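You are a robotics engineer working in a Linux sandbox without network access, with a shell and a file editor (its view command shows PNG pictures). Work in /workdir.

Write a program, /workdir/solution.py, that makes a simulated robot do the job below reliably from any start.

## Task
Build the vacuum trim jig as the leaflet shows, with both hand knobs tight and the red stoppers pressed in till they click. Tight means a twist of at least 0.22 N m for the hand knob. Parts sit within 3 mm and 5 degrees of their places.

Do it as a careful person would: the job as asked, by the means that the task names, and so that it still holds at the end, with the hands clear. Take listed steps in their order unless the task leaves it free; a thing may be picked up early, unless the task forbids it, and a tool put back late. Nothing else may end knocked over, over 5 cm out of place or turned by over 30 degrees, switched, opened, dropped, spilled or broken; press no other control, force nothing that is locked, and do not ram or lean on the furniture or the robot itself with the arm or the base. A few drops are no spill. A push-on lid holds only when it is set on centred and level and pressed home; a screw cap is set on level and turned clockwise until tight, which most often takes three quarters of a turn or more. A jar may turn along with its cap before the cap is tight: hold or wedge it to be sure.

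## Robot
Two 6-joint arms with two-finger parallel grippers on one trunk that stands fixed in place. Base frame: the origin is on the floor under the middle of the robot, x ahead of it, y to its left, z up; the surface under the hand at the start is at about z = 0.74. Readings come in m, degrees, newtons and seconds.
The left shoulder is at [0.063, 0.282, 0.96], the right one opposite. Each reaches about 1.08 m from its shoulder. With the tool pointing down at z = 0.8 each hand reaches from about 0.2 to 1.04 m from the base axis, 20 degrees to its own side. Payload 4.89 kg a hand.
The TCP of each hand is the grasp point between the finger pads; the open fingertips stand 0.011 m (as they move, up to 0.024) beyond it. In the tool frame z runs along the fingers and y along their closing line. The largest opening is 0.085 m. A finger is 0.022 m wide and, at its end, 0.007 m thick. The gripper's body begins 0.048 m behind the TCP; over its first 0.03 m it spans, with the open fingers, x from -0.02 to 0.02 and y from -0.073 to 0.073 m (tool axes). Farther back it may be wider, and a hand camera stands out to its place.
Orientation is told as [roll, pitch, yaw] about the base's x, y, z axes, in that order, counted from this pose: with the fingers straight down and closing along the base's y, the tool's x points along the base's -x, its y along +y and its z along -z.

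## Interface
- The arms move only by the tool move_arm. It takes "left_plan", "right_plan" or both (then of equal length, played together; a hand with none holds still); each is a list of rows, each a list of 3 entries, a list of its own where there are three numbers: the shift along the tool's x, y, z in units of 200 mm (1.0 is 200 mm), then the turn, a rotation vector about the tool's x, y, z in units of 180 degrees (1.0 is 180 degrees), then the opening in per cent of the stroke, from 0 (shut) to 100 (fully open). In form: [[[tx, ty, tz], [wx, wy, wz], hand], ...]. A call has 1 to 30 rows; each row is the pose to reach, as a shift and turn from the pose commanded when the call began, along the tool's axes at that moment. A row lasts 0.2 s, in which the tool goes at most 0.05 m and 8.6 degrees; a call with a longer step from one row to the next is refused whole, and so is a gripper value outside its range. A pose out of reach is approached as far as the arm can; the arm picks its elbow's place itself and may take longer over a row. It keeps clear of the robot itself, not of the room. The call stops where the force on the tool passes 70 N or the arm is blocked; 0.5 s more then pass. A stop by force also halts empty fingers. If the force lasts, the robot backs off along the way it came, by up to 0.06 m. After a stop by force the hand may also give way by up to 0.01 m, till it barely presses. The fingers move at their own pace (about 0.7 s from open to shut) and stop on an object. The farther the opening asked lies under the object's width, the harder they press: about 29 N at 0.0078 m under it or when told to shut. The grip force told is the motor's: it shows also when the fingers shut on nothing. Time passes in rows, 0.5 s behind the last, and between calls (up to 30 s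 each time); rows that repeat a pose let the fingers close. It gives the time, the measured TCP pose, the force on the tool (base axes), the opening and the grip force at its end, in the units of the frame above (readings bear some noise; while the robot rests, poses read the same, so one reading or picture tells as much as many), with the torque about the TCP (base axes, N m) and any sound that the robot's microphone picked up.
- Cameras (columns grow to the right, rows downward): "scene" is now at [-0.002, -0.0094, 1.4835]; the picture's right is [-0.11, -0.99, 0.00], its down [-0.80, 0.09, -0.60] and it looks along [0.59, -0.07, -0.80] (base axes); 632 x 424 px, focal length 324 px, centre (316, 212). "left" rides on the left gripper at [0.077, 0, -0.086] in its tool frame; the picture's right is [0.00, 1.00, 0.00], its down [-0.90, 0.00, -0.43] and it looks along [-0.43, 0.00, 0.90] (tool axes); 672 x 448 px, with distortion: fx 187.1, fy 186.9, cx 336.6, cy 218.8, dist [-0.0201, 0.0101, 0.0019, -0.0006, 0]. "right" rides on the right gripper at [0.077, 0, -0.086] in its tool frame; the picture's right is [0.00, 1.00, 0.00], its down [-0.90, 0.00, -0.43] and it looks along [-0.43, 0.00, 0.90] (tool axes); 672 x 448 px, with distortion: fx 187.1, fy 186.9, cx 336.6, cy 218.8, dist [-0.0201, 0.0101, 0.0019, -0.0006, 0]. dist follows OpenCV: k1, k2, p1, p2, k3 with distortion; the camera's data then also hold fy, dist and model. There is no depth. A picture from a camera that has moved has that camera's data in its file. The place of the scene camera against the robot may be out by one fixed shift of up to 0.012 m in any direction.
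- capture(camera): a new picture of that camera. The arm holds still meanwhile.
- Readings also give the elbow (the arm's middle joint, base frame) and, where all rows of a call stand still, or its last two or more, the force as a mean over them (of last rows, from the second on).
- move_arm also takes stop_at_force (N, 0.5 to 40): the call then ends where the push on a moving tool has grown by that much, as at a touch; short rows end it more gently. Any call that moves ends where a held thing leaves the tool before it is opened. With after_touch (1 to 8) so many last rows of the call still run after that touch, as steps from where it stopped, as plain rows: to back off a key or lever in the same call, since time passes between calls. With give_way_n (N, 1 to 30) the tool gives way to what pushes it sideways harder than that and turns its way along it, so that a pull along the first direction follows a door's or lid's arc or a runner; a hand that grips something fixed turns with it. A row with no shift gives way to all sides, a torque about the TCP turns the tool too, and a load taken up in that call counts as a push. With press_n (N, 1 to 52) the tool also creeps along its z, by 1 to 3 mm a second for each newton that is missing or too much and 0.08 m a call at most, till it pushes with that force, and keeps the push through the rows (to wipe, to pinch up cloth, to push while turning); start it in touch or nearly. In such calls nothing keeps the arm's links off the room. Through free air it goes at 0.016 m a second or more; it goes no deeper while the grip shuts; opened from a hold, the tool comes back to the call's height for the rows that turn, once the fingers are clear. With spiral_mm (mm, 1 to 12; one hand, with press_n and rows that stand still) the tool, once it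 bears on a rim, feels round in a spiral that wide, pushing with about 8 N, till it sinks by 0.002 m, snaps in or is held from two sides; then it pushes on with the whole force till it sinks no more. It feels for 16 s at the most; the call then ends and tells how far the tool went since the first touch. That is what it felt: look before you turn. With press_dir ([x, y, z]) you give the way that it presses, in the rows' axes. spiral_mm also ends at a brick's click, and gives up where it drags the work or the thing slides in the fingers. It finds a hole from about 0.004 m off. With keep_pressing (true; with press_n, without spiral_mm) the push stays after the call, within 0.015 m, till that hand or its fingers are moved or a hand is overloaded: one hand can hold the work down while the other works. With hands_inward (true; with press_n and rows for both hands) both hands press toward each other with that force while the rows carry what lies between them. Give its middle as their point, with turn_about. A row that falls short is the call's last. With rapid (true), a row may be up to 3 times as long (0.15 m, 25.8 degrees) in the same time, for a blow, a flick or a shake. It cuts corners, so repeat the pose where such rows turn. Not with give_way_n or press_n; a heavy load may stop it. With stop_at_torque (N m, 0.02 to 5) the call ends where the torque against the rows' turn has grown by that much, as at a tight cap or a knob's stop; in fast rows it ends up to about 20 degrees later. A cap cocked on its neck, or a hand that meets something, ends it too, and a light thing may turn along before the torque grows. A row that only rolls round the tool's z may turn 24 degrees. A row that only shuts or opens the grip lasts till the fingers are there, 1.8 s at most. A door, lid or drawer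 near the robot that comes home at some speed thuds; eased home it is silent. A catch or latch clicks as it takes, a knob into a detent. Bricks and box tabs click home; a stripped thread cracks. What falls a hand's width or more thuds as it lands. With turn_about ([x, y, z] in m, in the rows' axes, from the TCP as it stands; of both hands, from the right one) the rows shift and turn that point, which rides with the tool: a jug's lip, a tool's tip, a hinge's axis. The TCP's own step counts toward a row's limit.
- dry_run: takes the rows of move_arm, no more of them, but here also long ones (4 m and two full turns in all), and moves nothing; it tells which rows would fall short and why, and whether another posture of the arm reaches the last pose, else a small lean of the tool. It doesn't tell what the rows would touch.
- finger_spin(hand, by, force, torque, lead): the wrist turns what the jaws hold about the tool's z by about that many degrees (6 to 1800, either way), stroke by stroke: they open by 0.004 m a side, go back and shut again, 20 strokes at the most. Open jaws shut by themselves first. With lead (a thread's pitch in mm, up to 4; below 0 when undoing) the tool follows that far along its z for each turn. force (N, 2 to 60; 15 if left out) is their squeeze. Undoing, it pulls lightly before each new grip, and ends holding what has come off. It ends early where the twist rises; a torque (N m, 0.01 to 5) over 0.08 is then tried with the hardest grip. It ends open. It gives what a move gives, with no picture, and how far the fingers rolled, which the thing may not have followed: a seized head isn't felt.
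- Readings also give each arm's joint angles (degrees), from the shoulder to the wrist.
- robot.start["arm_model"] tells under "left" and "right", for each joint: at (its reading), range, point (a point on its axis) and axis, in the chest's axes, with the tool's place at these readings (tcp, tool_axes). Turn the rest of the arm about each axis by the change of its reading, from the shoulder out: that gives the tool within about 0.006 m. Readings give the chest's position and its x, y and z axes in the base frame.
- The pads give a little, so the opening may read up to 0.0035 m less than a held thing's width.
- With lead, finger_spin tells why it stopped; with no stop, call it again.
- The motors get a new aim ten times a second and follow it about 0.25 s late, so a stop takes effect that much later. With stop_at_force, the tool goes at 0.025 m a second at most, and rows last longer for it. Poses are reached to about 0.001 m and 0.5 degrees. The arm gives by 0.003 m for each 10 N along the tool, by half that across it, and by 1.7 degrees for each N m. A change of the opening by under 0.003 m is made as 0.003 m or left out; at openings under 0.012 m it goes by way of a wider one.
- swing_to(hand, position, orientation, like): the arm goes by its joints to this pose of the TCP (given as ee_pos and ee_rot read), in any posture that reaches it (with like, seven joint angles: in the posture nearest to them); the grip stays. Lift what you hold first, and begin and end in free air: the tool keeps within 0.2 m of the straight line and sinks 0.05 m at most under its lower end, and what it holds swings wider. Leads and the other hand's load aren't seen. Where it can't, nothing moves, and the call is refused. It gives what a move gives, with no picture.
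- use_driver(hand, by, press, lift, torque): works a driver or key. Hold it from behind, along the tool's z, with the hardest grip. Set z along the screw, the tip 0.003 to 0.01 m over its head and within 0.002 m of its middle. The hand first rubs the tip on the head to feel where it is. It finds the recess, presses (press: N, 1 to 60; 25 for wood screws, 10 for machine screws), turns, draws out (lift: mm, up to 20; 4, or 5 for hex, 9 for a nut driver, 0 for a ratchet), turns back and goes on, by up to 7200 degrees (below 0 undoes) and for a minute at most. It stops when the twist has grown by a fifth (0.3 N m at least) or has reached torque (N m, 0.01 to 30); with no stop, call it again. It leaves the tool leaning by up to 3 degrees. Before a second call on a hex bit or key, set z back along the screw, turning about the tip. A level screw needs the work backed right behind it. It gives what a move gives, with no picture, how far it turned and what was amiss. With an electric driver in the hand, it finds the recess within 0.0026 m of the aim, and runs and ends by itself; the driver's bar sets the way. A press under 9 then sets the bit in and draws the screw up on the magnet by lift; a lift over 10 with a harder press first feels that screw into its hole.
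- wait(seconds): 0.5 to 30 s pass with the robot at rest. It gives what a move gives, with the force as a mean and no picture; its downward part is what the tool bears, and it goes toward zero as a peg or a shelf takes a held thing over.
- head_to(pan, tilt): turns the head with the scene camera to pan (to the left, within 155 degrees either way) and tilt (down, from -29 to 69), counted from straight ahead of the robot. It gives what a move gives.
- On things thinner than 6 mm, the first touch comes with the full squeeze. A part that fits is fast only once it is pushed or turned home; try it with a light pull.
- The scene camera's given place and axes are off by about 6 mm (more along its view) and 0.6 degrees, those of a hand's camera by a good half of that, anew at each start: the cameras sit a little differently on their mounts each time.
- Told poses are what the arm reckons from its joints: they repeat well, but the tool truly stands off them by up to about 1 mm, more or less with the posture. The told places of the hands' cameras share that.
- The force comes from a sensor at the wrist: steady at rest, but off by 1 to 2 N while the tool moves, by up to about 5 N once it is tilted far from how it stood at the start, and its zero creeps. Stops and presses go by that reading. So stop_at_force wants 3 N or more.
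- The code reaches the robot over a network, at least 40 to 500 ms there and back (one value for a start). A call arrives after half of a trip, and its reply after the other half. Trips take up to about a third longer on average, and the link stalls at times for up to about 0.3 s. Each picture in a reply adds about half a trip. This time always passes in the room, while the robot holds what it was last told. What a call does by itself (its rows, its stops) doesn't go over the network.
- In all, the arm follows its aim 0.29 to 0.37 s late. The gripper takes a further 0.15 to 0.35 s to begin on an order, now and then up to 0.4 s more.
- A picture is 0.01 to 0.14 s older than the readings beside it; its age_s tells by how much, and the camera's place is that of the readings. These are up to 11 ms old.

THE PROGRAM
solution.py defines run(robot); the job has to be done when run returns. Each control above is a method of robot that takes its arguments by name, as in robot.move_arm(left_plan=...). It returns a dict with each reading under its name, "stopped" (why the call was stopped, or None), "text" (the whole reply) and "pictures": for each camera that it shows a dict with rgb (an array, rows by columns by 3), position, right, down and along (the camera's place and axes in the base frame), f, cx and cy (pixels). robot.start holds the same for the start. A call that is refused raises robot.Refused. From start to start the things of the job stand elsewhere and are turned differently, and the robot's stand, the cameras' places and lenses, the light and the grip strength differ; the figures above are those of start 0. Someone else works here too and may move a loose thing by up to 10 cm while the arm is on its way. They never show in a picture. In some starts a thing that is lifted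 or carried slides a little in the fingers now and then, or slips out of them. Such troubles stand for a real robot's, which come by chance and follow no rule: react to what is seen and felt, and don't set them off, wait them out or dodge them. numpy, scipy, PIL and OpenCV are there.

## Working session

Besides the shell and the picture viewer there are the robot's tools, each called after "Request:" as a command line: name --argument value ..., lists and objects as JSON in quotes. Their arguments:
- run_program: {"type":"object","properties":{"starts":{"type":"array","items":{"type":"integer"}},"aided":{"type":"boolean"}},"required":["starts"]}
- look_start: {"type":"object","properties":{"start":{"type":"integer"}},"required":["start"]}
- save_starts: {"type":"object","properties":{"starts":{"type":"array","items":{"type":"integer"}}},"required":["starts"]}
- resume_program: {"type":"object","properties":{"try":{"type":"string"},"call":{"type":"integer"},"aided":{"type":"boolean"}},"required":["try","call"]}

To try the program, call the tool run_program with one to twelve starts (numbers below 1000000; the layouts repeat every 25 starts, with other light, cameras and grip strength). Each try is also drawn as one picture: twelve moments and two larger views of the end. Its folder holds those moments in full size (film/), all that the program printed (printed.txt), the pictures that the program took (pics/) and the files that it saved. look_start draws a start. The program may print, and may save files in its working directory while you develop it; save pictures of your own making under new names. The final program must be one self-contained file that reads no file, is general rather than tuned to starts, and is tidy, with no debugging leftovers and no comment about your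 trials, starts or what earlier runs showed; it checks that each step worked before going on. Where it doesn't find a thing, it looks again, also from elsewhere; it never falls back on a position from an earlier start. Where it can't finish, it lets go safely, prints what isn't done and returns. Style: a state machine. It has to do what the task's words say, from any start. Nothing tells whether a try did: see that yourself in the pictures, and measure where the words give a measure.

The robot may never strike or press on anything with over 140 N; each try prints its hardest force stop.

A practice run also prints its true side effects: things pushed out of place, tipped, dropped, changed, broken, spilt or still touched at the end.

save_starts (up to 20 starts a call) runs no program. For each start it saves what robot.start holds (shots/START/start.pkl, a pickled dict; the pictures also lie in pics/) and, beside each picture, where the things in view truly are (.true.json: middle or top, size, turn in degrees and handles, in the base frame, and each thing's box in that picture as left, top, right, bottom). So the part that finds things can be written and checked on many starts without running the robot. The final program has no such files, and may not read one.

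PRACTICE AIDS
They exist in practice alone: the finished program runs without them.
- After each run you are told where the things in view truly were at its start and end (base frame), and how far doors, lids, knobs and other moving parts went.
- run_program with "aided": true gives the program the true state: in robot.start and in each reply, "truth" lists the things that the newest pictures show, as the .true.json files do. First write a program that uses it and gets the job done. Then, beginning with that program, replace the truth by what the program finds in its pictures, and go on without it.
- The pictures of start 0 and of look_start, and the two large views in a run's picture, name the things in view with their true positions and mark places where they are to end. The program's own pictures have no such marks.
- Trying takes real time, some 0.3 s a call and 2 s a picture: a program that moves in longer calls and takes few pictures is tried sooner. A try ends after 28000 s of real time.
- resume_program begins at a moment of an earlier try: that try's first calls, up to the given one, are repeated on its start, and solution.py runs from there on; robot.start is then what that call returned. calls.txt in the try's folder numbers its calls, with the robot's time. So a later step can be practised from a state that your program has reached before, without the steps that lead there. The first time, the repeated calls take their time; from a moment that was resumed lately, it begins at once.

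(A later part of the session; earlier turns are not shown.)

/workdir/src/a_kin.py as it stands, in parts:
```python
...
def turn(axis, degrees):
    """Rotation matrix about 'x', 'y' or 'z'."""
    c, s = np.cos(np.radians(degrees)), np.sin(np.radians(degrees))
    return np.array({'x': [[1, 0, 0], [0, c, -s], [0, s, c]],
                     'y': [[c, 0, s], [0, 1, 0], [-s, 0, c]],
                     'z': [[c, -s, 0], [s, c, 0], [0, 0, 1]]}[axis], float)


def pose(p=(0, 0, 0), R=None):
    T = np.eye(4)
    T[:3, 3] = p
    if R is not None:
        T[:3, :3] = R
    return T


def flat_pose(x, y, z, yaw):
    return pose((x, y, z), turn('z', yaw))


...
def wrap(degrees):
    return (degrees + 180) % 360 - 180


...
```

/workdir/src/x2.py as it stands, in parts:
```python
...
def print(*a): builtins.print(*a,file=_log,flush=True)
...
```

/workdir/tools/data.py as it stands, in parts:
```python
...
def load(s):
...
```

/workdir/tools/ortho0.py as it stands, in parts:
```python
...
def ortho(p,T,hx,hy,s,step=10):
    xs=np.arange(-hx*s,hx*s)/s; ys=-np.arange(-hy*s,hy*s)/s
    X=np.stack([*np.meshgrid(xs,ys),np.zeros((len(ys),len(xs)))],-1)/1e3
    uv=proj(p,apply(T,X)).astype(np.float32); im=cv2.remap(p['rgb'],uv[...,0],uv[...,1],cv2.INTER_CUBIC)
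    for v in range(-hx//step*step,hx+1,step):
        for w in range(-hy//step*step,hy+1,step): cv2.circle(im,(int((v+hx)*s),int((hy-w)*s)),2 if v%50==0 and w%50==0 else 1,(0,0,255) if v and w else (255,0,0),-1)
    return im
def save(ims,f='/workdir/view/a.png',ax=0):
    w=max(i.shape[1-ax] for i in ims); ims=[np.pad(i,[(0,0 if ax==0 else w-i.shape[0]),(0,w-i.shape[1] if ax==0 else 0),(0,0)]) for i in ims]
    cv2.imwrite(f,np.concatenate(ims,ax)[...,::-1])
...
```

View /workdir/view/a.png

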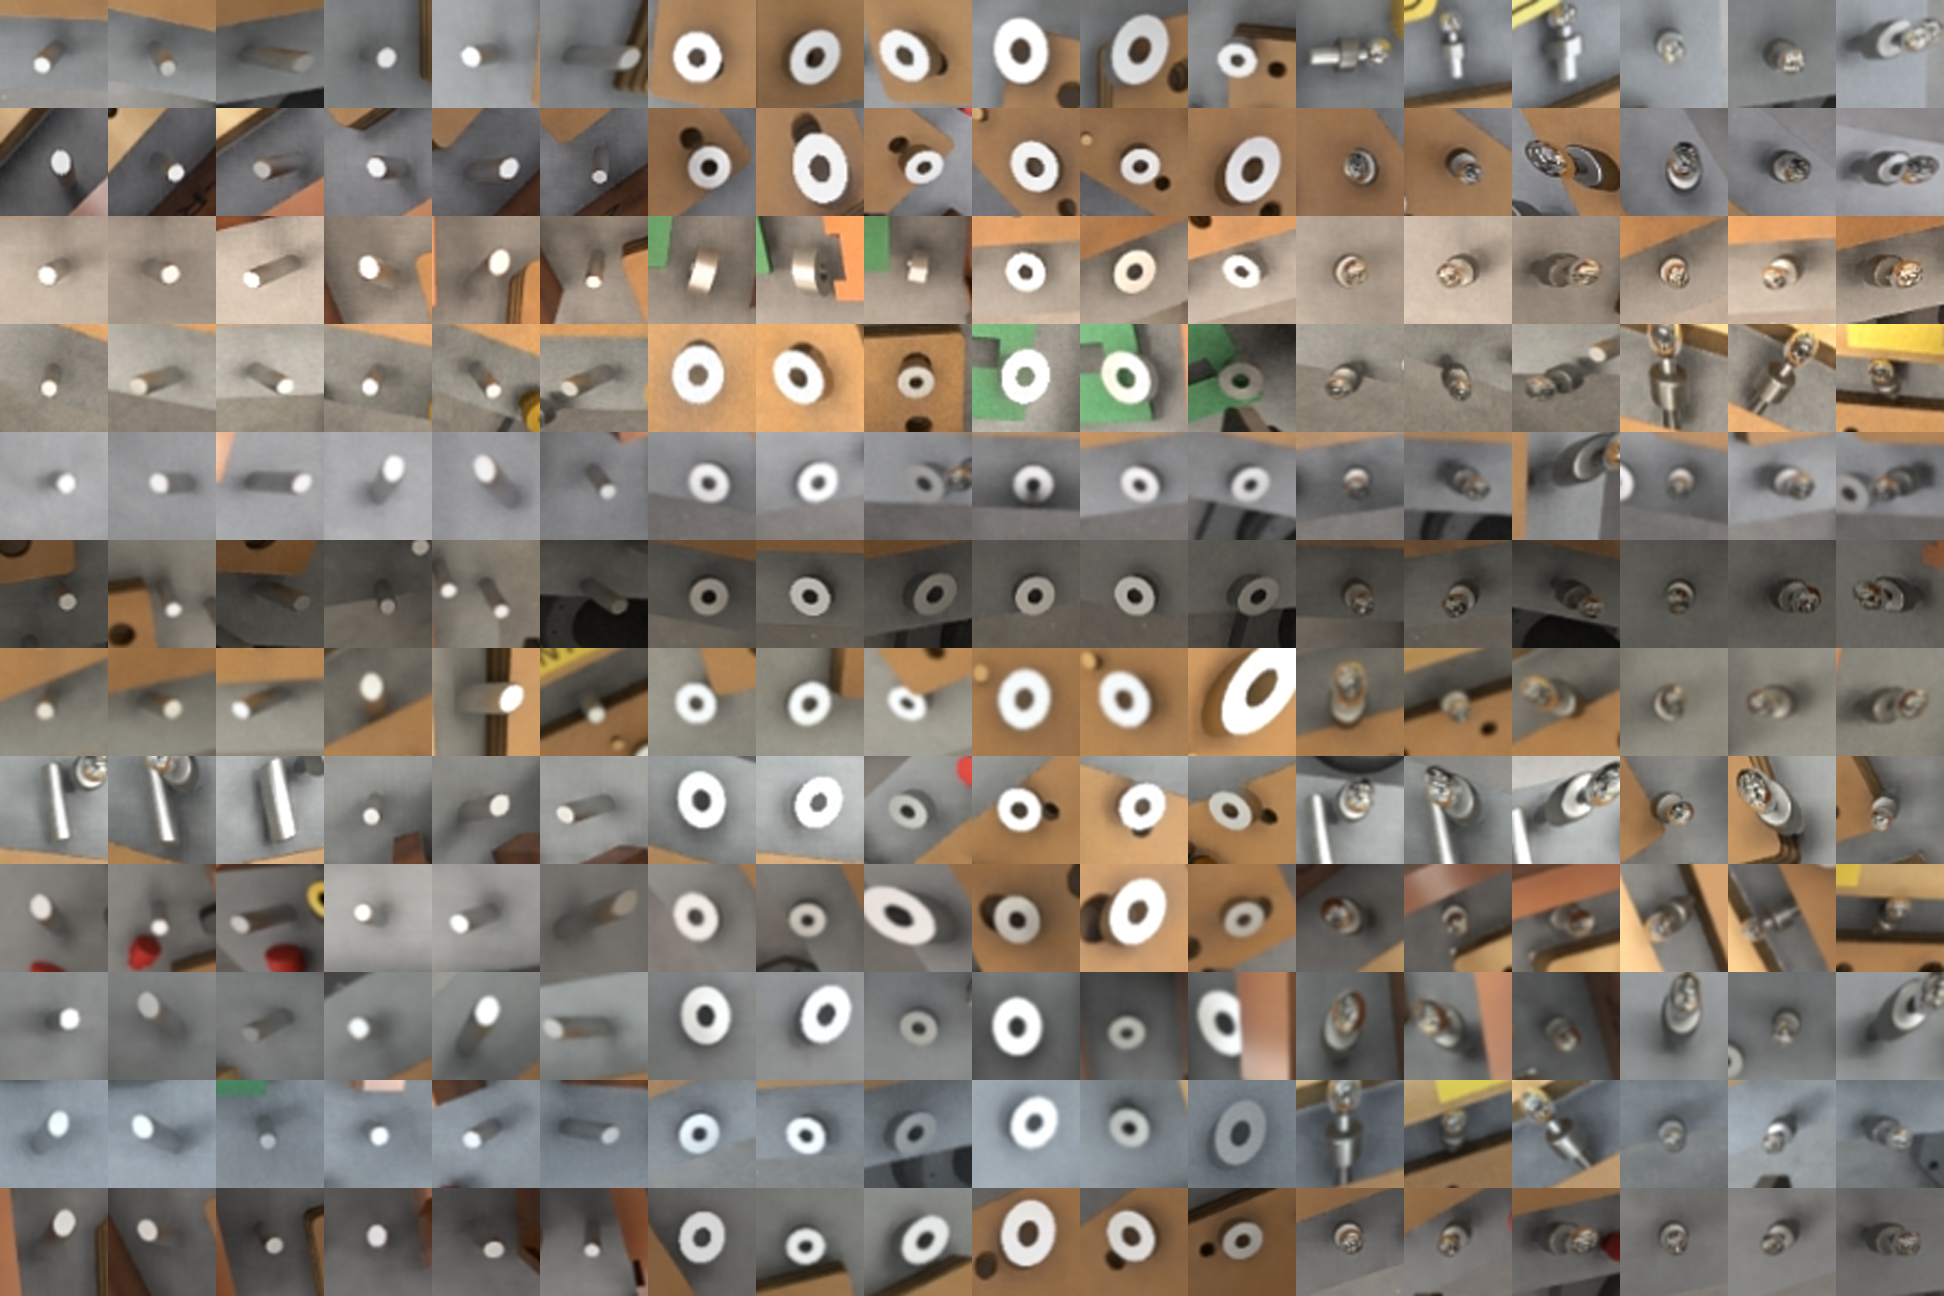

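```bash
cd /workdir; ls; ls src tools view runs | head -120; cat src/a_kin.py
```

```text
pics
runs
shots
solution.py
src
start0
tools
view
runs:
002_start1
004_start10
005_start10
006_start3
007_start0
007_start16
008_start1
008_start10
008_start11
008_start12
008_start2
008_start3
008_start4
008_start5
008_start6
008_start7
008_start8
008_start9
009_start13
009_start14
009_start15
009_start17
009_start18
009_start19
009_start20
009_start21
009_start22
009_start23
009_start24

src:
a_kin.py
x1.py
x2.py
xlib.py

tools:
crops0.py
data.py
geo.py
mont.py
ortho0.py
survey.py

view:
a.png
b.png
c.png
sc0.png
sc12.png
sc18.png
sc6.png
survey.txt
truth.json
import numpy as np
import cv2
from scipy import ndimage
from scipy.spatial.transform import Rotation

TABLE = 0.74
UP = np.array([0.0, 0.0, 1.0])
HANDS = ('left', 'right')


# ---------------------------------------------------------------- poses

def turn(axis, degrees):
    """Rotation matrix about 'x', 'y' or 'z'."""
    c, s = np.cos(np.radians(degrees)), np.sin(np.radians(degrees))
    return np.array({'x': [[1, 0, 0], [0, c, -s], [0, s, c]],
                     'y': [[c, 0, s], [0, 1, 0], [-s, 0, c]],
                     'z': [[c, -s, 0], [s, c, 0], [0, 0, 1]]}[axis], float)


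def pose(p=(0, 0, 0), R=None):
    T = np.eye(4)
    T[:3, 3] = p
    if R is not None:
        T[:3, :3] = R
    return T


def flat_pose(x, y, z, yaw):
    return pose((x, y, z), turn('z', yaw))


def inverse(T):
    return pose(-T[:3, :3].T @ T[:3, 3], T[:3, :3].T)


def apply(T, points):
    return np.asarray(points, float) @ T[:3, :3].T + T[:3, 3]


def shifted(T, step):
    return pose(T[:3, 3] + step, T[:3, :3])


def rotvec(R):
    return cv2.Rodrigues(np.ascontiguousarray(R))[0].ravel()


def from_rotvec(w):
    return cv2.Rodrigues(np.asarray(w, float))[0]


def unit(v):
    v = np.asarray(v, float)
    return v / np.maximum(np.linalg.norm(v, axis=-1, keepdims=True), 1e-12)


def angle_between(a, b):
    return np.degrees(np.arccos(np.clip(np.dot(unit(a), unit(b)), -1, 1)))


def aligning(a, b):
    """The least rotation that takes direction a to direction b."""
    axis = np.cross(a, b)
    if np.linalg.norm(axis) < 1e-9:
        return np.eye(3) if np.dot(a, b) > 0 else turn('x', 180)
    return from_rotvec(unit(axis) * np.radians(angle_between(a, b)))


def yaw_of(T):
    return np.degrees(np.arctan2(T[1, 0], T[0, 0]))


def wrap(degrees):
    return (degrees + 180) % 360 - 180


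def gap(A, B):
    """Distance (m) and angle (degrees) between two poses."""
    return (np.linalg.norm(A[:3, 3] - B[:3, 3]),
            np.degrees(np.linalg.norm(rotvec(A[:3, :3].T @ B[:3, :3]))))


# ---------------------------------------------------------------- arm geometry

FINGERS_DOWN = np.diag([-1.0, 1.0, -1.0])
UPPER_ARM, FOREARM, WRIST_SIDE, WRIST_LINK, HAND_LENGTH = 0.425, 0.3922, 0.134, 0.100, 0.242
CAMERA_MOUNT = pose((0.077, 0, -0.086), turn('y', -25.46) @ turn('z', 90))


class Kinematics:
    """One arm, described by its stance: pan, radius, height, pitch, roll and spin of the tool."""

    def __init__(self, hand, start):
        chest = pose(start['chest position'], np.array(start['chest axes']).T)
        self.shoulder = apply(chest, start['arm_model'][hand]['point'][0])
        self.side = 1 if hand == 'left' else -1

    def stance(self, T):
        wrist = T[:3, 3] - HAND_LENGTH * T[:3, 2] - self.shoulder
        span = np.hypot(wrist[0], wrist[1])
        pan = np.degrees(np.arctan2(wrist[1], wrist[0])
                         + self.side * np.arcsin(WRIST_SIDE / max(span, WRIST_SIDE)))
        back = turn('z', -pan)
        M = back @ T[:3, :3] @ FINGERS_DOWN
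        angles = np.degrees([np.arctan2(M[0, 2], M[2, 2]), -np.arcsin(np.clip(M[1, 2], -1, 1)),
                             np.arctan2(M[1, 0], M[1, 1])])
        return np.array([pan, back[0] @ (T[:3, 3] - self.shoulder), T[2, 3], *angles])

    def tool(self, stance):
        pan, radius, height, pitch, roll, spin = stance
        M = turn('y', pitch) @ turn('x', roll) @ turn('z', spin) @ FINGERS_DOWN
        local = (radius, HAND_LENGTH * M[1, 2] - self.side * WRIST_SIDE, height - self.shoulder[2])
        return pose(self.shoulder + turn('z', pan) @ local, turn('z', pan) @ M)

    def wrist_root(self, stance):
        """Where the forearm ends, in the arm's plane: radius and height from the shoulder."""
        pitch, roll = np.radians(stance[3:5])
        drop = HAND_LENGTH * np.cos(roll)
        return np.array([stance[1] + drop * np.sin(pitch) - WRIST_LINK * np.cos(pitch),
                         stance[2] - self.shoulder[2] + drop * np.cos(pitch) + WRIST_LINK * np.sin(pitch)])

    def slack(self, stance):
        """How much farther the arm could stretch; below zero where the stance is out of reach."""
        root = self.wrist_root(stance)
        if (abs(stance[0]) > 150 or not -50 <= stance[3] <= 62 or abs(stance[4]) > 66
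                or abs(stance[5]) > 168 or root[0] < 0.07 or np.hypot(*root) < 0.17):
            return -1.0
        return UPPER_ARM + FOREARM - 0.005 - np.hypot(*root)

    def reaches(self, T):
        return self.slack(self.stance(T)) >= 0
```

```bash
cd /workdir; cat src/x2.py; cat tools/data.py; cat tools/mont.py; cat tools/ortho0.py
```

```text
import json, time, builtins
_log=open('log.txt','w')
def print(*a): builtins.print(*a,file=_log,flush=True)
class Arm:
    def __init__(s,rig,hand):
        s.rig=rig; s.hand=hand; s.kin=Kinematics(hand,rig.reading); s.aim=s.measured(); s.opening=100
    def measured(s):
        r=s.rig.reading
        return pose(r[s.hand+'_ee_pos'],Rotation.from_euler('xyz',r[s.hand+'_ee_rot'],degrees=True).as_matrix()@FINGERS_DOWN)
    def play(s,poses,**kw):
        for k in range(0,len(poses),30):
            back=inverse(s.aim); rows=[]
            for T in poses[k:k+30]:
                D=back@T; rows.append([(D[:3,3]/0.2).tolist(),(rotvec(D[:3,:3])/np.pi).tolist(),s.opening])
            s.rig.reading=s.rig.robot.move_arm(**{s.hand+'_plan':rows},**kw); s.aim=poses[k:k+30][-1]
            if s.rig.reading['stopped']: print('STOP',s.rig.reading['stopped']); s.aim=s.measured(); return
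    def travel(s,T,step=0.09,ang=20):
        a,b=s.kin.stance(s.aim),s.kin.stance(T)
        n=1
        while True:
            u=np.arange(n+1)/n; u=u*u*(3-2*u)
            P=[s.kin.tool(a+(b-a)*t) for t in u]
            g=np.array([gap(P[i],P[i+1]) for i in range(n)])
            if g[:,0].max()<=step and g[:,1].max()<=ang: break
            n+=1
        t=time.time();c=s.rig.reading['clock']
        s.play(P[1:]+[T],rapid=True)
        D=inverse(T)@s.measured()
        print('travel',s.hand,b.round(2),n,'err',(D[:3,3]*1e3).round(1),np.degrees(rotvec(D[:3,:3])).round(2),'sim %.1f real %.1f'%(s.rig.reading['clock']-c,time.time()-t))
class Rig:
    def __init__(s,robot):
        s.robot=robot; s.reading=robot.start; s.arms={h:Arm(s,h) for h in HANDS}; s.log=[]
    def cap(s,c,tag):
        t=time.time()
        r=s.robot.capture(camera=c); p=r['pictures'][c]
        if c!='scene':
            D=inverse(s.arms[c].aim@CAMERA_MOUNT)@pose(p['position'],np.array([p['right'],p['down'],p['along']]).T)
            print('  cap',tag,(D[:3,3]*1e3).round(1),np.degrees(rotvec(D[:3,:3])).round(2),p['age_s'],'real %.1f'%(time.time()-t), [k for k in r if 'ee_' in k])
        s.log.append(dict(tag=tag,cam=c,pic=p,truth=r.get('truth'),aim=None if c=='scene' else s.arms[c].aim))
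def view_pose(arm,Q,height,lean,spin):
    d=Q-arm.kin.shoulder; pan=np.degrees(np.arctan2(d[1],d[0]))+arm.kin.side*9
    R=turn('z',pan)@turn('y',-lean)@turn('z',spin)@FINGERS_DOWN
    ray=R@unit([-0.1,0,1]); off=R@CAMERA_MOUNT[:3,3]
    t=(height+off[2]-Q[2])/-ray[2]
    return pose(Q-t*ray-off,R)
def run(robot):
    import pickle
    t0=time.time()
    rig=Rig(robot)
    b=[t for t in robot.start['truth'] if t['name']=='jig base'][0]
    yaw=b['yaw'] if b['yaw']<0 else b['yaw']-180
    B=flat_pose(*b['centre'][:2],TABLE,yaw)
    def park(h):
        a=rig.arms[h]; a.travel(a.kin.tool([a.kin.side*55,0.42,1.05,0,0,0]))
    for h in HANDS: park(h)
    rig.cap('scene','scene')
    st=[]
    for i,x in enumerate(np.linspace(-0.39,0.39,7)):
        for y in [-0.2,-0.04,0.13][::1 if i%2 else -1]: st.append(apply(B,[x,y,0]))
    dist=lambda h,Q:np.linalg.norm((Q-rig.arms[h].kin.shoulder)[:2])
    use=[h for h in HANDS if dist(h,B[:3,3])<0.97]
    for h in use:
        a=rig.arms[h]
        mine=[Q for Q in st if min(use,key=lambda g:dist(g,Q))==h]
        if h=='right': mine=mine[::-1]
        first=True
        def look(Q,tag,spins):
            now=a.kin.stance(a.aim); best=None
            for lean in (0,10,20,30,38):
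                for spin in spins:
                    T=view_pose(a,Q,0.89,lean,spin); s=a.kin.stance(T)
                    rel=apply(inverse(B),[T[:3,3],(T@CAMERA_MOUNT)[:3,3]])
                    if a.kin.slack(s)<0 or rel[0,1]>0.2 or rel[1,1]>0.26: continue
                    c=lean+abs(s[5]-now[5])*0.06
                    if best is None or c<best[0]: best=(c,T)
            if best is None: print('no view',Q); return
            a.travel(best[1]); rig.cap(h,tag)
        for Q in mine: look(Q,'survey',range(-150,151,30))
        spins=[-120,0,120] if a.kin.stance(a.aim)[5]<0 else [120,0,-120]
        for sp in spins: look(B[:3,3],'calib',[sp])
        if h=='left':
            T=B@pose((0.08,0.0,0.25),turn('z',90)@turn('y',-30)@FINGERS_DOWN)
            if a.kin.reaches(T): a.travel(T); rig.cap(h,'leaflet')
        park(h)
    pickle.dump(dict(start={k:v for k,v in robot.start.items() if k!='pictures'},log=rig.log),open('survey.pkl','wb'))
    print('total real',time.time()-t0)
import pickle,glob,numpy as np
def load(s):
    f=sorted(glob.glob(f'/workdir/runs/00[789]_start{s}/survey.pkl'))[-1]
    d=pickle.load(open(f,'rb'))
    T={}
    for tr in [d['start']['truth']]+[l['truth'] for l in d['log']]:
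        for t in tr or []:
            key=None
            for k in T:
                if k[0]==t['name'] and np.linalg.norm(np.array(k[1])-t['centre'])<0.004: key=k
            if key is None: T[(t['name'],tuple(t['centre']))]=t
    d['things']=list(T.values())
    return d
import sys,pickle,numpy as np
from PIL import Image
# mont.py out cols scale crop(l,t,r,b or -) files...
out,cols,sc,crop=sys.argv[1],int(sys.argv[2]),float(sys.argv[3]),sys.argv[4]
ims=[]
for f in sys.argv[5:]:
    if f.endswith('.pkl'):
        d=pickle.load(open(f,'rb')); p=list(d['pictures'].values())[0] if 'pictures' in d else d; im=Image.fromarray(p['rgb'])
    else: im=Image.open(f).convert('RGB')
    if im.size==(672,448): im=im.rotate(180)
    if crop!='-': im=im.crop(tuple(map(int,crop.split(','))))
    ims.append(im.resize((int(im.width*sc),int(im.height*sc)),Image.LANCZOS))
w=max(i.width for i in ims);h=max(i.height for i in ims)
W=Image.new('RGB',(w*cols,h*((len(ims)+cols-1)//cols)))
for i,im in enumerate(ims): W.paste(im,((i%cols)*w,(i//cols)*h))
W.save(out)
import sys,pickle,numpy as np,cv2
sys.path.insert(0,'/workdir/src'); from a_kin import *
def pic(n):
    d=pickle.load(open(f'/workdir/runs/005_start10/{n}.pkl','rb')); return list(d['pictures'].values())[0]
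def proj(p,X):
    C=pose(p['position'],np.array([p['right'],p['down'],p['along']]).T); Y=apply(inverse(C),X)
    x,y=Y[...,0]/Y[...,2],Y[...,1]/Y[...,2]; k1,k2,p1,p2,k3=p['dist']; r=x*x+y*y; g=1+k1*r+k2*r*r
    return np.stack([p['f']*(x*g+2*p1*x*y+p2*(r+2*x*x))+p['cx'],p['fy']*(y*g+p1*(r+2*y*y)+2*p2*x*y)+p['cy']],-1)
def ortho(p,T,hx,hy,s,step=10):
    xs=np.arange(-hx*s,hx*s)/s; ys=-np.arange(-hy*s,hy*s)/s
    X=np.stack([*np.meshgrid(xs,ys),np.zeros((len(ys),len(xs)))],-1)/1e3
    uv=proj(p,apply(T,X)).astype(np.float32); im=cv2.remap(p['rgb'],uv[...,0],uv[...,1],cv2.INTER_CUBIC)
    for v in range(-hx//step*step,hx+1,step):
        for w in range(-hy//step*step,hy+1,step): cv2.circle(im,(int((v+hx)*s),int((hy-w)*s)),2 if v%50==0 and w%50==0 else 1,(0,0,255) if v and w else (255,0,0),-1)
    return im
def save(ims,f='/workdir/view/a.png',ax=0):
    w=max(i.shape[1-ax] for i in ims); ims=[np.pad(i,[(0,0 if ax==0 else w-i.shape[0]),(0,w-i.shape[1] if ax==0 else 0),(0,0)]) for i in ims]
    cv2.imwrite(f,np.concatenate(ims,ax)[...,::-1])
if __name__=='__main__':
    save([ortho(pic('base0'),flat_pose(.503,.15,.74+.021,-90),185,100,4),ortho(pic('nest0'),flat_pose(.484,-.31,.74+.012,86),140,70,5)])
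    save([ortho(pic('gasket0'),flat_pose(.425,.58,.758,2),140,70,4),ortho(pic('wall1'),flat_pose(.498,.432,.803,-5),140,20,5),ortho(pic('wall0'),flat_pose(.521,.379,.803,2),140,20,5),ortho(pic('crown0'),flat_pose(.358,-.122,.762,-5),60,30,6)],'/workdir/view/b.png')
```

```bash
cd /workdir; ls start0/pics runs/005_start10 runs/005_start10/pics runs/008_start10 | head -150; python -c "
import sys; sys.path.insert(0,'tools')
from data import load
d=load(10)
for t in d['things']: print(t)
print([ (l['tag'],l['cam']) for l in d['log']])
print({k:(v if k!='rgb' else v.shape) for k,v in d['log'][1]['pic'].items()})
"
```

```text
runs/005_start10:
baffle0.pkl
base0.pkl
base1.pkl
base2.pkl
calls.txt
crown0.pkl
film
film.png
gasket0.pkl
gasket1.pkl
gasket2.pkl
hose0.pkl
leaf_0.19_0.09.pkl
leaf_0.19_0.2.pkl
leaf_0.19_0.3.pkl
leaf_0.19_0.4.pkl
leaf_0.1_0.09.pkl
leaf_0.1_0.2.pkl
leaf_0.1_0.3.pkl
leaf_0.1_0.4.pkl
leafall.pkl
nest0.pkl
nest1.pkl
pics
printed.txt
rack0.pkl
rack1.pkl
small0.pkl
small1.pkl
small2.pkl
solution.py
wall0.pkl
wall1.pkl
wall2.pkl

runs/005_start10/pics:
000_left.json
000_left.png
000_right.json
000_right.png
000_scene.json
000_scene.png
003_left.json
003_left.png
006_left.json
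006_left.png
008_left.json
008_left.png
010_left.json
010_left.png
012_left.json
012_left.png
015_left.json
015_left.png
017_left.json
017_left.png
019_left.json
019_left.png
021_left.json
021_left.png
025_left.json
025_left.png
027_left.json
027_left.png
030_left.json
030_left.png
032_left.json
032_left.png
034_left.json
034_left.png
036_left.json
036_left.png
039_left.json
039_left.png
041_left.json
041_left.png
043_left.json
043_left.png
045_left.json
045_left.png
048_left.json
048_left.png
050_left.json
050_left.png
052_left.json
052_left.png
056_right.json
056_right.png
058_right.json
058_right.png
061_right.json
061_right.png
063_right.json
063_right.png
065_right.json
065_right.png
067_right.json
067_right.png

runs/008_start10:
calls.txt
film
film.png
log.txt
pics
printed.txt
solution.py
survey.pkl

start0/pics:
000_left.json
000_left.png
000_right.json
000_right.png
000_scene.json
000_scene.png
{'name': 'jig base', 'centre': [0.503, 0.15, 0.797], 'size': [0.35, 0.19, 0.113], 'yaw': -90.0, 'tilt': 0, 'foot_top_z': [0.74, 0.853]}
{'name': 'long wall', 'centre': [0.498, 0.432, 0.771], 'size': [0.26, 0.016, 0.063], 'yaw': -5.0, 'tilt': 0, 'foot_top_z': [0.74, 0.803]}
{'name': 'long wall', 'centre': [0.521, 0.379, 0.771], 'size': [0.26, 0.016, 0.063], 'yaw': 2.0, 'tilt': 0, 'foot_top_z': [0.74, 0.803]}
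{'name': 'plain end wall', 'centre': [0.637, 0.065, 0.767], 'size': [0.015, 0.097, 0.055], 'yaw': -3.0, 'tilt': 0, 'foot_top_z': [0.74, 0.795]}
{'name': 'holed baffle', 'centre': [0.6, -0.13, 0.767], 'size': [0.015, 0.097, 0.055], 'yaw': 171.0, 'tilt': 0, 'foot_top_z': [0.74, 0.795]}
{'name': 'hose end wall', 'centre': [0.452, -0.091, 0.767], 'size': [0.037, 0.097, 0.055], 'yaw': 178.0, 'tilt': 0, 'foot_top_z': [0.74, 0.795]}
{'name': 'fiber gasket', 'centre': [0.425, 0.58, 0.756], 'size': [0.26, 0.12, 0.004], 'yaw': 2.0, 'tilt': 0, 'foot_top_z': [0.754, 0.758]}
{'name': 'resin nest', 'centre': [0.484, -0.31, 0.754], 'size': [0.27, 0.128, 0.028], 'yaw': 86.0, 'tilt': 0, 'foot_top_z': [0.74, 0.768]}
{'name': 'crown block', 'centre': [0.358, -0.122, 0.751], 'size': [0.096, 0.042, 0.022], 'yaw': -5.0, 'tilt': 0, 'foot_top_z': [0.74, 0.762]}
{'name': 'dowel pin', 'centre': [0.289, -0.047, 0.757], 'size': [0.01, 0.01, 0.034], 'yaw': 79.0, 'tilt': 0, 'foot_top_z': [0.74, 0.774]}
{'name': 'spacer ring', 'centre': [0.285, 0.355, 0.745], 'size': [0.022, 0.022, 0.01], 'yaw': 157.0, 'tilt': 0, 'foot_top_z': [0.74, 0.75]}
{'name': 'tooling ball', 'centre': [0.397, 0.021, 0.758], 'size': [0.016, 0.016, 0.04], 'yaw': 34.0, 'tilt': 34, 'foot_top_z': [0.736, 0.781]}
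{'name': 'flanged bushing', 'centre': [0.514, -0.11, 0.752], 'size': [0.024, 0.024, 0.024], 'yaw': -111.0, 'tilt': 0, 'foot_top_z': [0.74, 0.764]}
{'name': 'dowel pin', 'centre': [0.416, 0.493, 0.757], 'size': [0.01, 0.01, 0.034], 'yaw': 30.0, 'tilt': 0, 'foot_top_z': [0.74, 0.774]}
{'name': 'spacer ring', 'centre': [0.265, 0.076, 0.745], 'size': [0.022, 0.022, 0.01], 'yaw': -143.0, 'tilt': 0, 'foot_top_z': [0.74, 0.75]}
{'name': 'tooling ball', 'centre': [0.393, 0.291, 0.757], 'size': [0.016, 0.016, 0.04], 'yaw': 65.0, 'tilt': 43, 'foot_top_z': [0.734, 0.779]}
{'name': 'flanged bushing', 'centre': [0.533, -0.058, 0.752], 'size': [0.024, 0.024, 0.024], 'yaw': 79.0, 'tilt': 0, 'foot_top_z': [0.74, 0.764]}
{'name': 'hand knob', 'centre': [0.252, 0.274, 0.749], 'size': [0.044, 0.02, 0.03], 'yaw': 167.0, 'tilt': 102, 'foot_top_z': [0.737, 0.762]}
[('scene', 'scene'), ('survey', 'left'), ('survey', 'left'), ('survey', 'left'), ('survey', 'left'), ('survey', 'left'), ('survey', 'left'), ('survey', 'left'), ('survey', 'left'), ('survey', 'left'), ('survey', 'left'), ('survey', 'left'), ('survey', 'left'), ('survey', 'left'), ('survey', 'left'), ('survey', 'left'), ('calib', 'left'), ('calib', 'left'), ('calib', 'left'), ('leaflet', 'left'), ('survey', 'right'), ('survey', 'right'), ('survey', 'right'), ('survey', 'right'), ('survey', 'right'), ('survey', 'right'), ('calib', 'right'), ('calib', 'right'), ('calib', 'right')]
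{'position': array([0.6107, 0.5317, 0.976 ]), 'right': array([-3.551e-01,  9.348e-01, -9.000e-04]), 'down': array([0.8444, 0.3212, 0.4288]), 'along': array([ 0.4011,  0.1514, -0.9034]), 'f': 187.1, 'cx': 336.6, 'cy': 218.8, 'fy': 186.9, 'dist': array([-0.0201,  0.0101,  0.0019, -0.0006,  0.    ]), 'model': 'radial', 'age_s': 0.047, 'rgb': (448, 672, 3)}
```

View /workdir/start0/pics/000_scene.png

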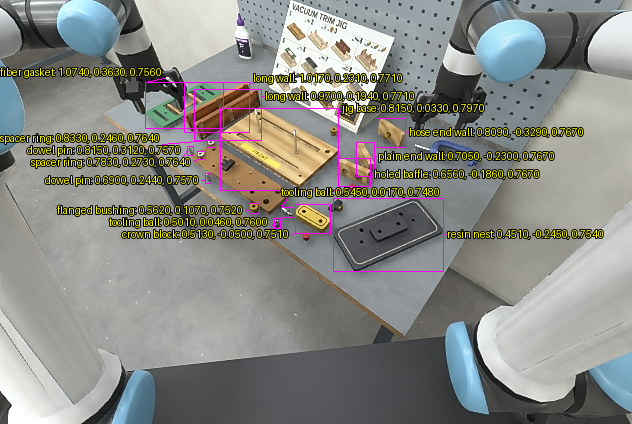

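```bash
cd /workdir; cat > tools/leaf.py <<'E'
import sys; sys.path.insert(0,'tools')
from data import load
from ortho0 import *
ims=[]
for s in range(25):
    d=load(s)
    L=[l for l in d['log'] if l['tag']=='leaflet']
    if not L: print('none',s); continue
    im=np.ascontiguousarray(L[0]['pic']['rgb'][::-1,::-1])
    cv2.imwrite(f'view/leaf{s}.png',im[...,::-1])
E
python tools/leaf.py; python - <<'E'
from PIL import Image
import os
fs=[f'/workdir/view/leaf{s}.png' for s in range(25) if os.path.exists(f'/workdir/view/leaf{s}.png')]
W=Image.new('RGB',(672*3,300*4))
for i,f in enumerate(fs[:12]): W.paste(Image.open(f).crop((0,148,672,448)),((i%3)*672,(i//3)*300))
W.save('/workdir/view/a.png')
E
```

```text
(no output)
```

View /workdir/view/a.png

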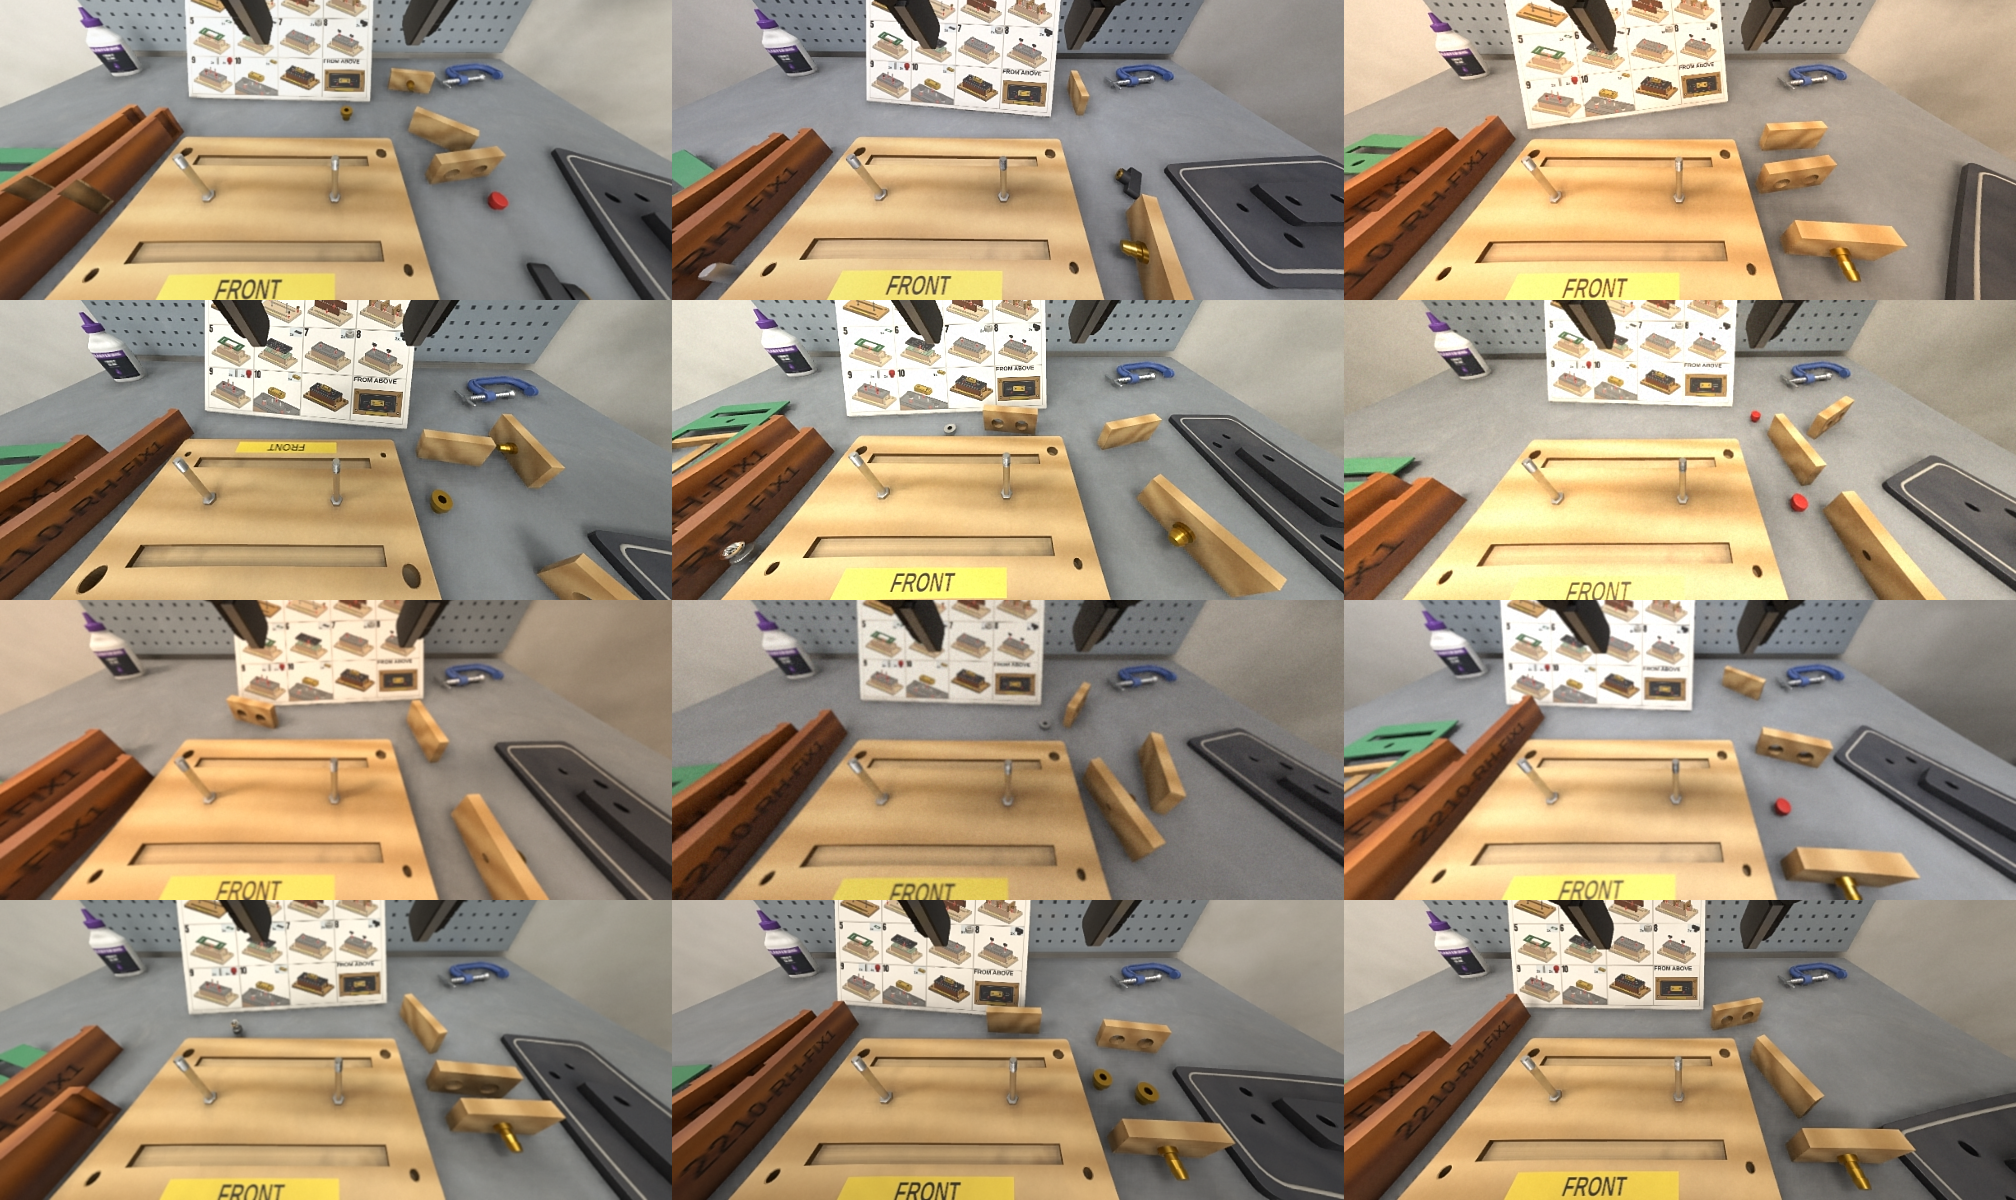

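```bash
cd /workdir; python - <<'E'
import sys; sys.path.insert(0,'tools')
from data import load
from ortho0 import *
ims=[]
for s in range(25):
    d=load(s)
    l=[l for l in d['log'] if l['tag']=='leaflet'][0]
    t=[t for t in d['things'] if 'leaflet' in t['name']]
    if not t: print('no truth',s); continue
    t=t[0]
    b=[t for t in d['things'] if t['name']=='jig base'][0]
    if s<3: print(t,b['yaw'])
    yaw=t['yaw']
    if abs(wrap(yaw-(b['yaw'] if b['yaw']<0 else b['yaw']-180)))>90: yaw+=180
    T=flat_pose(t['centre'][0],t['centre'][1],0.74,yaw)@pose((0,-0.096,0),turn('x',65))@pose((0,0.148,0))
    im=ortho(l['pic'],T,215,150,0.9,step=1000)
    ims.append(im)
while len(ims)%5: ims.append(ims[0]*0)
W=np.concatenate([np.concatenate(ims[i:i+5],1) for i in range(0,len(ims),5)],0)
cv2.imwrite('view/a.png',W[...,::-1])
E
```

```text
no truth 0
{'name': 'leaflet', 'centre': [0.839, 0.573, 0.873], 'size': [0.42, 0.193, 0.265], 'yaw': -96.0, 'tilt': 0, 'foot_top_z': [0.74, 1.005]} -90.0
no truth 2
no truth 3
no truth 4
no truth 5
no truth 8
no truth 9
no truth 10
no truth 11
no truth 13
no truth 14
no truth 15
no truth 16
no truth 17
no truth 18
no truth 19
no truth 20
no truth 21
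no truth 22
no truth 23
no truth 24
```

View /workdir/view/a.png

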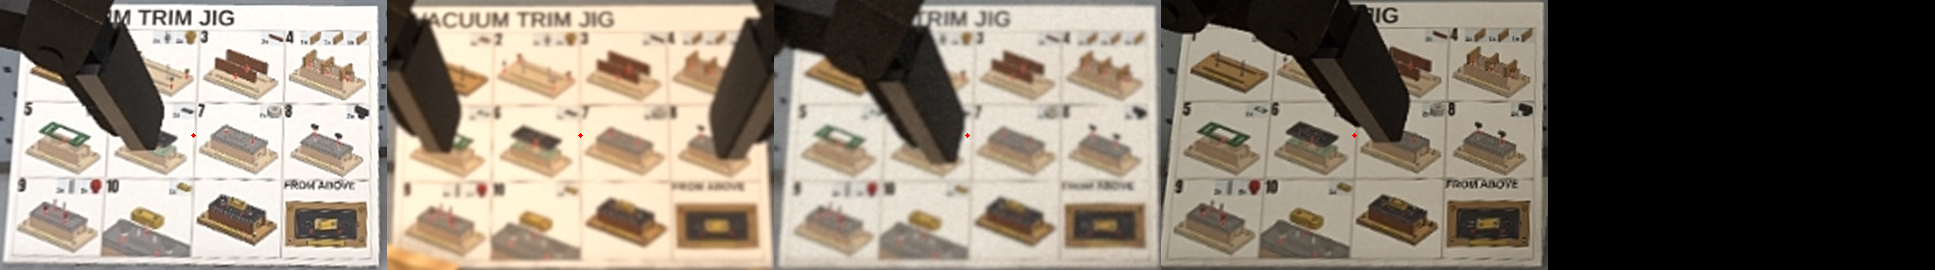

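```bash
cd /workdir; python - <<'E'
import cv2,numpy as np
ims=[]
for s in range(25):
    im=cv2.imread(f'view/leaf{s}.png')[120:280,140:420]
    ims.append(cv2.resize(im,None,fx=1.4,fy=1.4,interpolation=cv2.INTER_CUBIC))
W=np.concatenate([np.concatenate(ims[i:i+5],1) for i in range(0,len(ims),5)],0)
cv2.imwrite('view/a.png',W)
E
python tools/mont.py view/b.png 2 1.4 - runs/005_start10/leaf_0.1_0.2.pkl runs/005_start10/leaf_0.1_0.3.pkl runs/005_start10/leaf_0.19_0.2.pkl runs/005_start10/leaf_0.19_0.3.pkl
```

```text
(no output)
```

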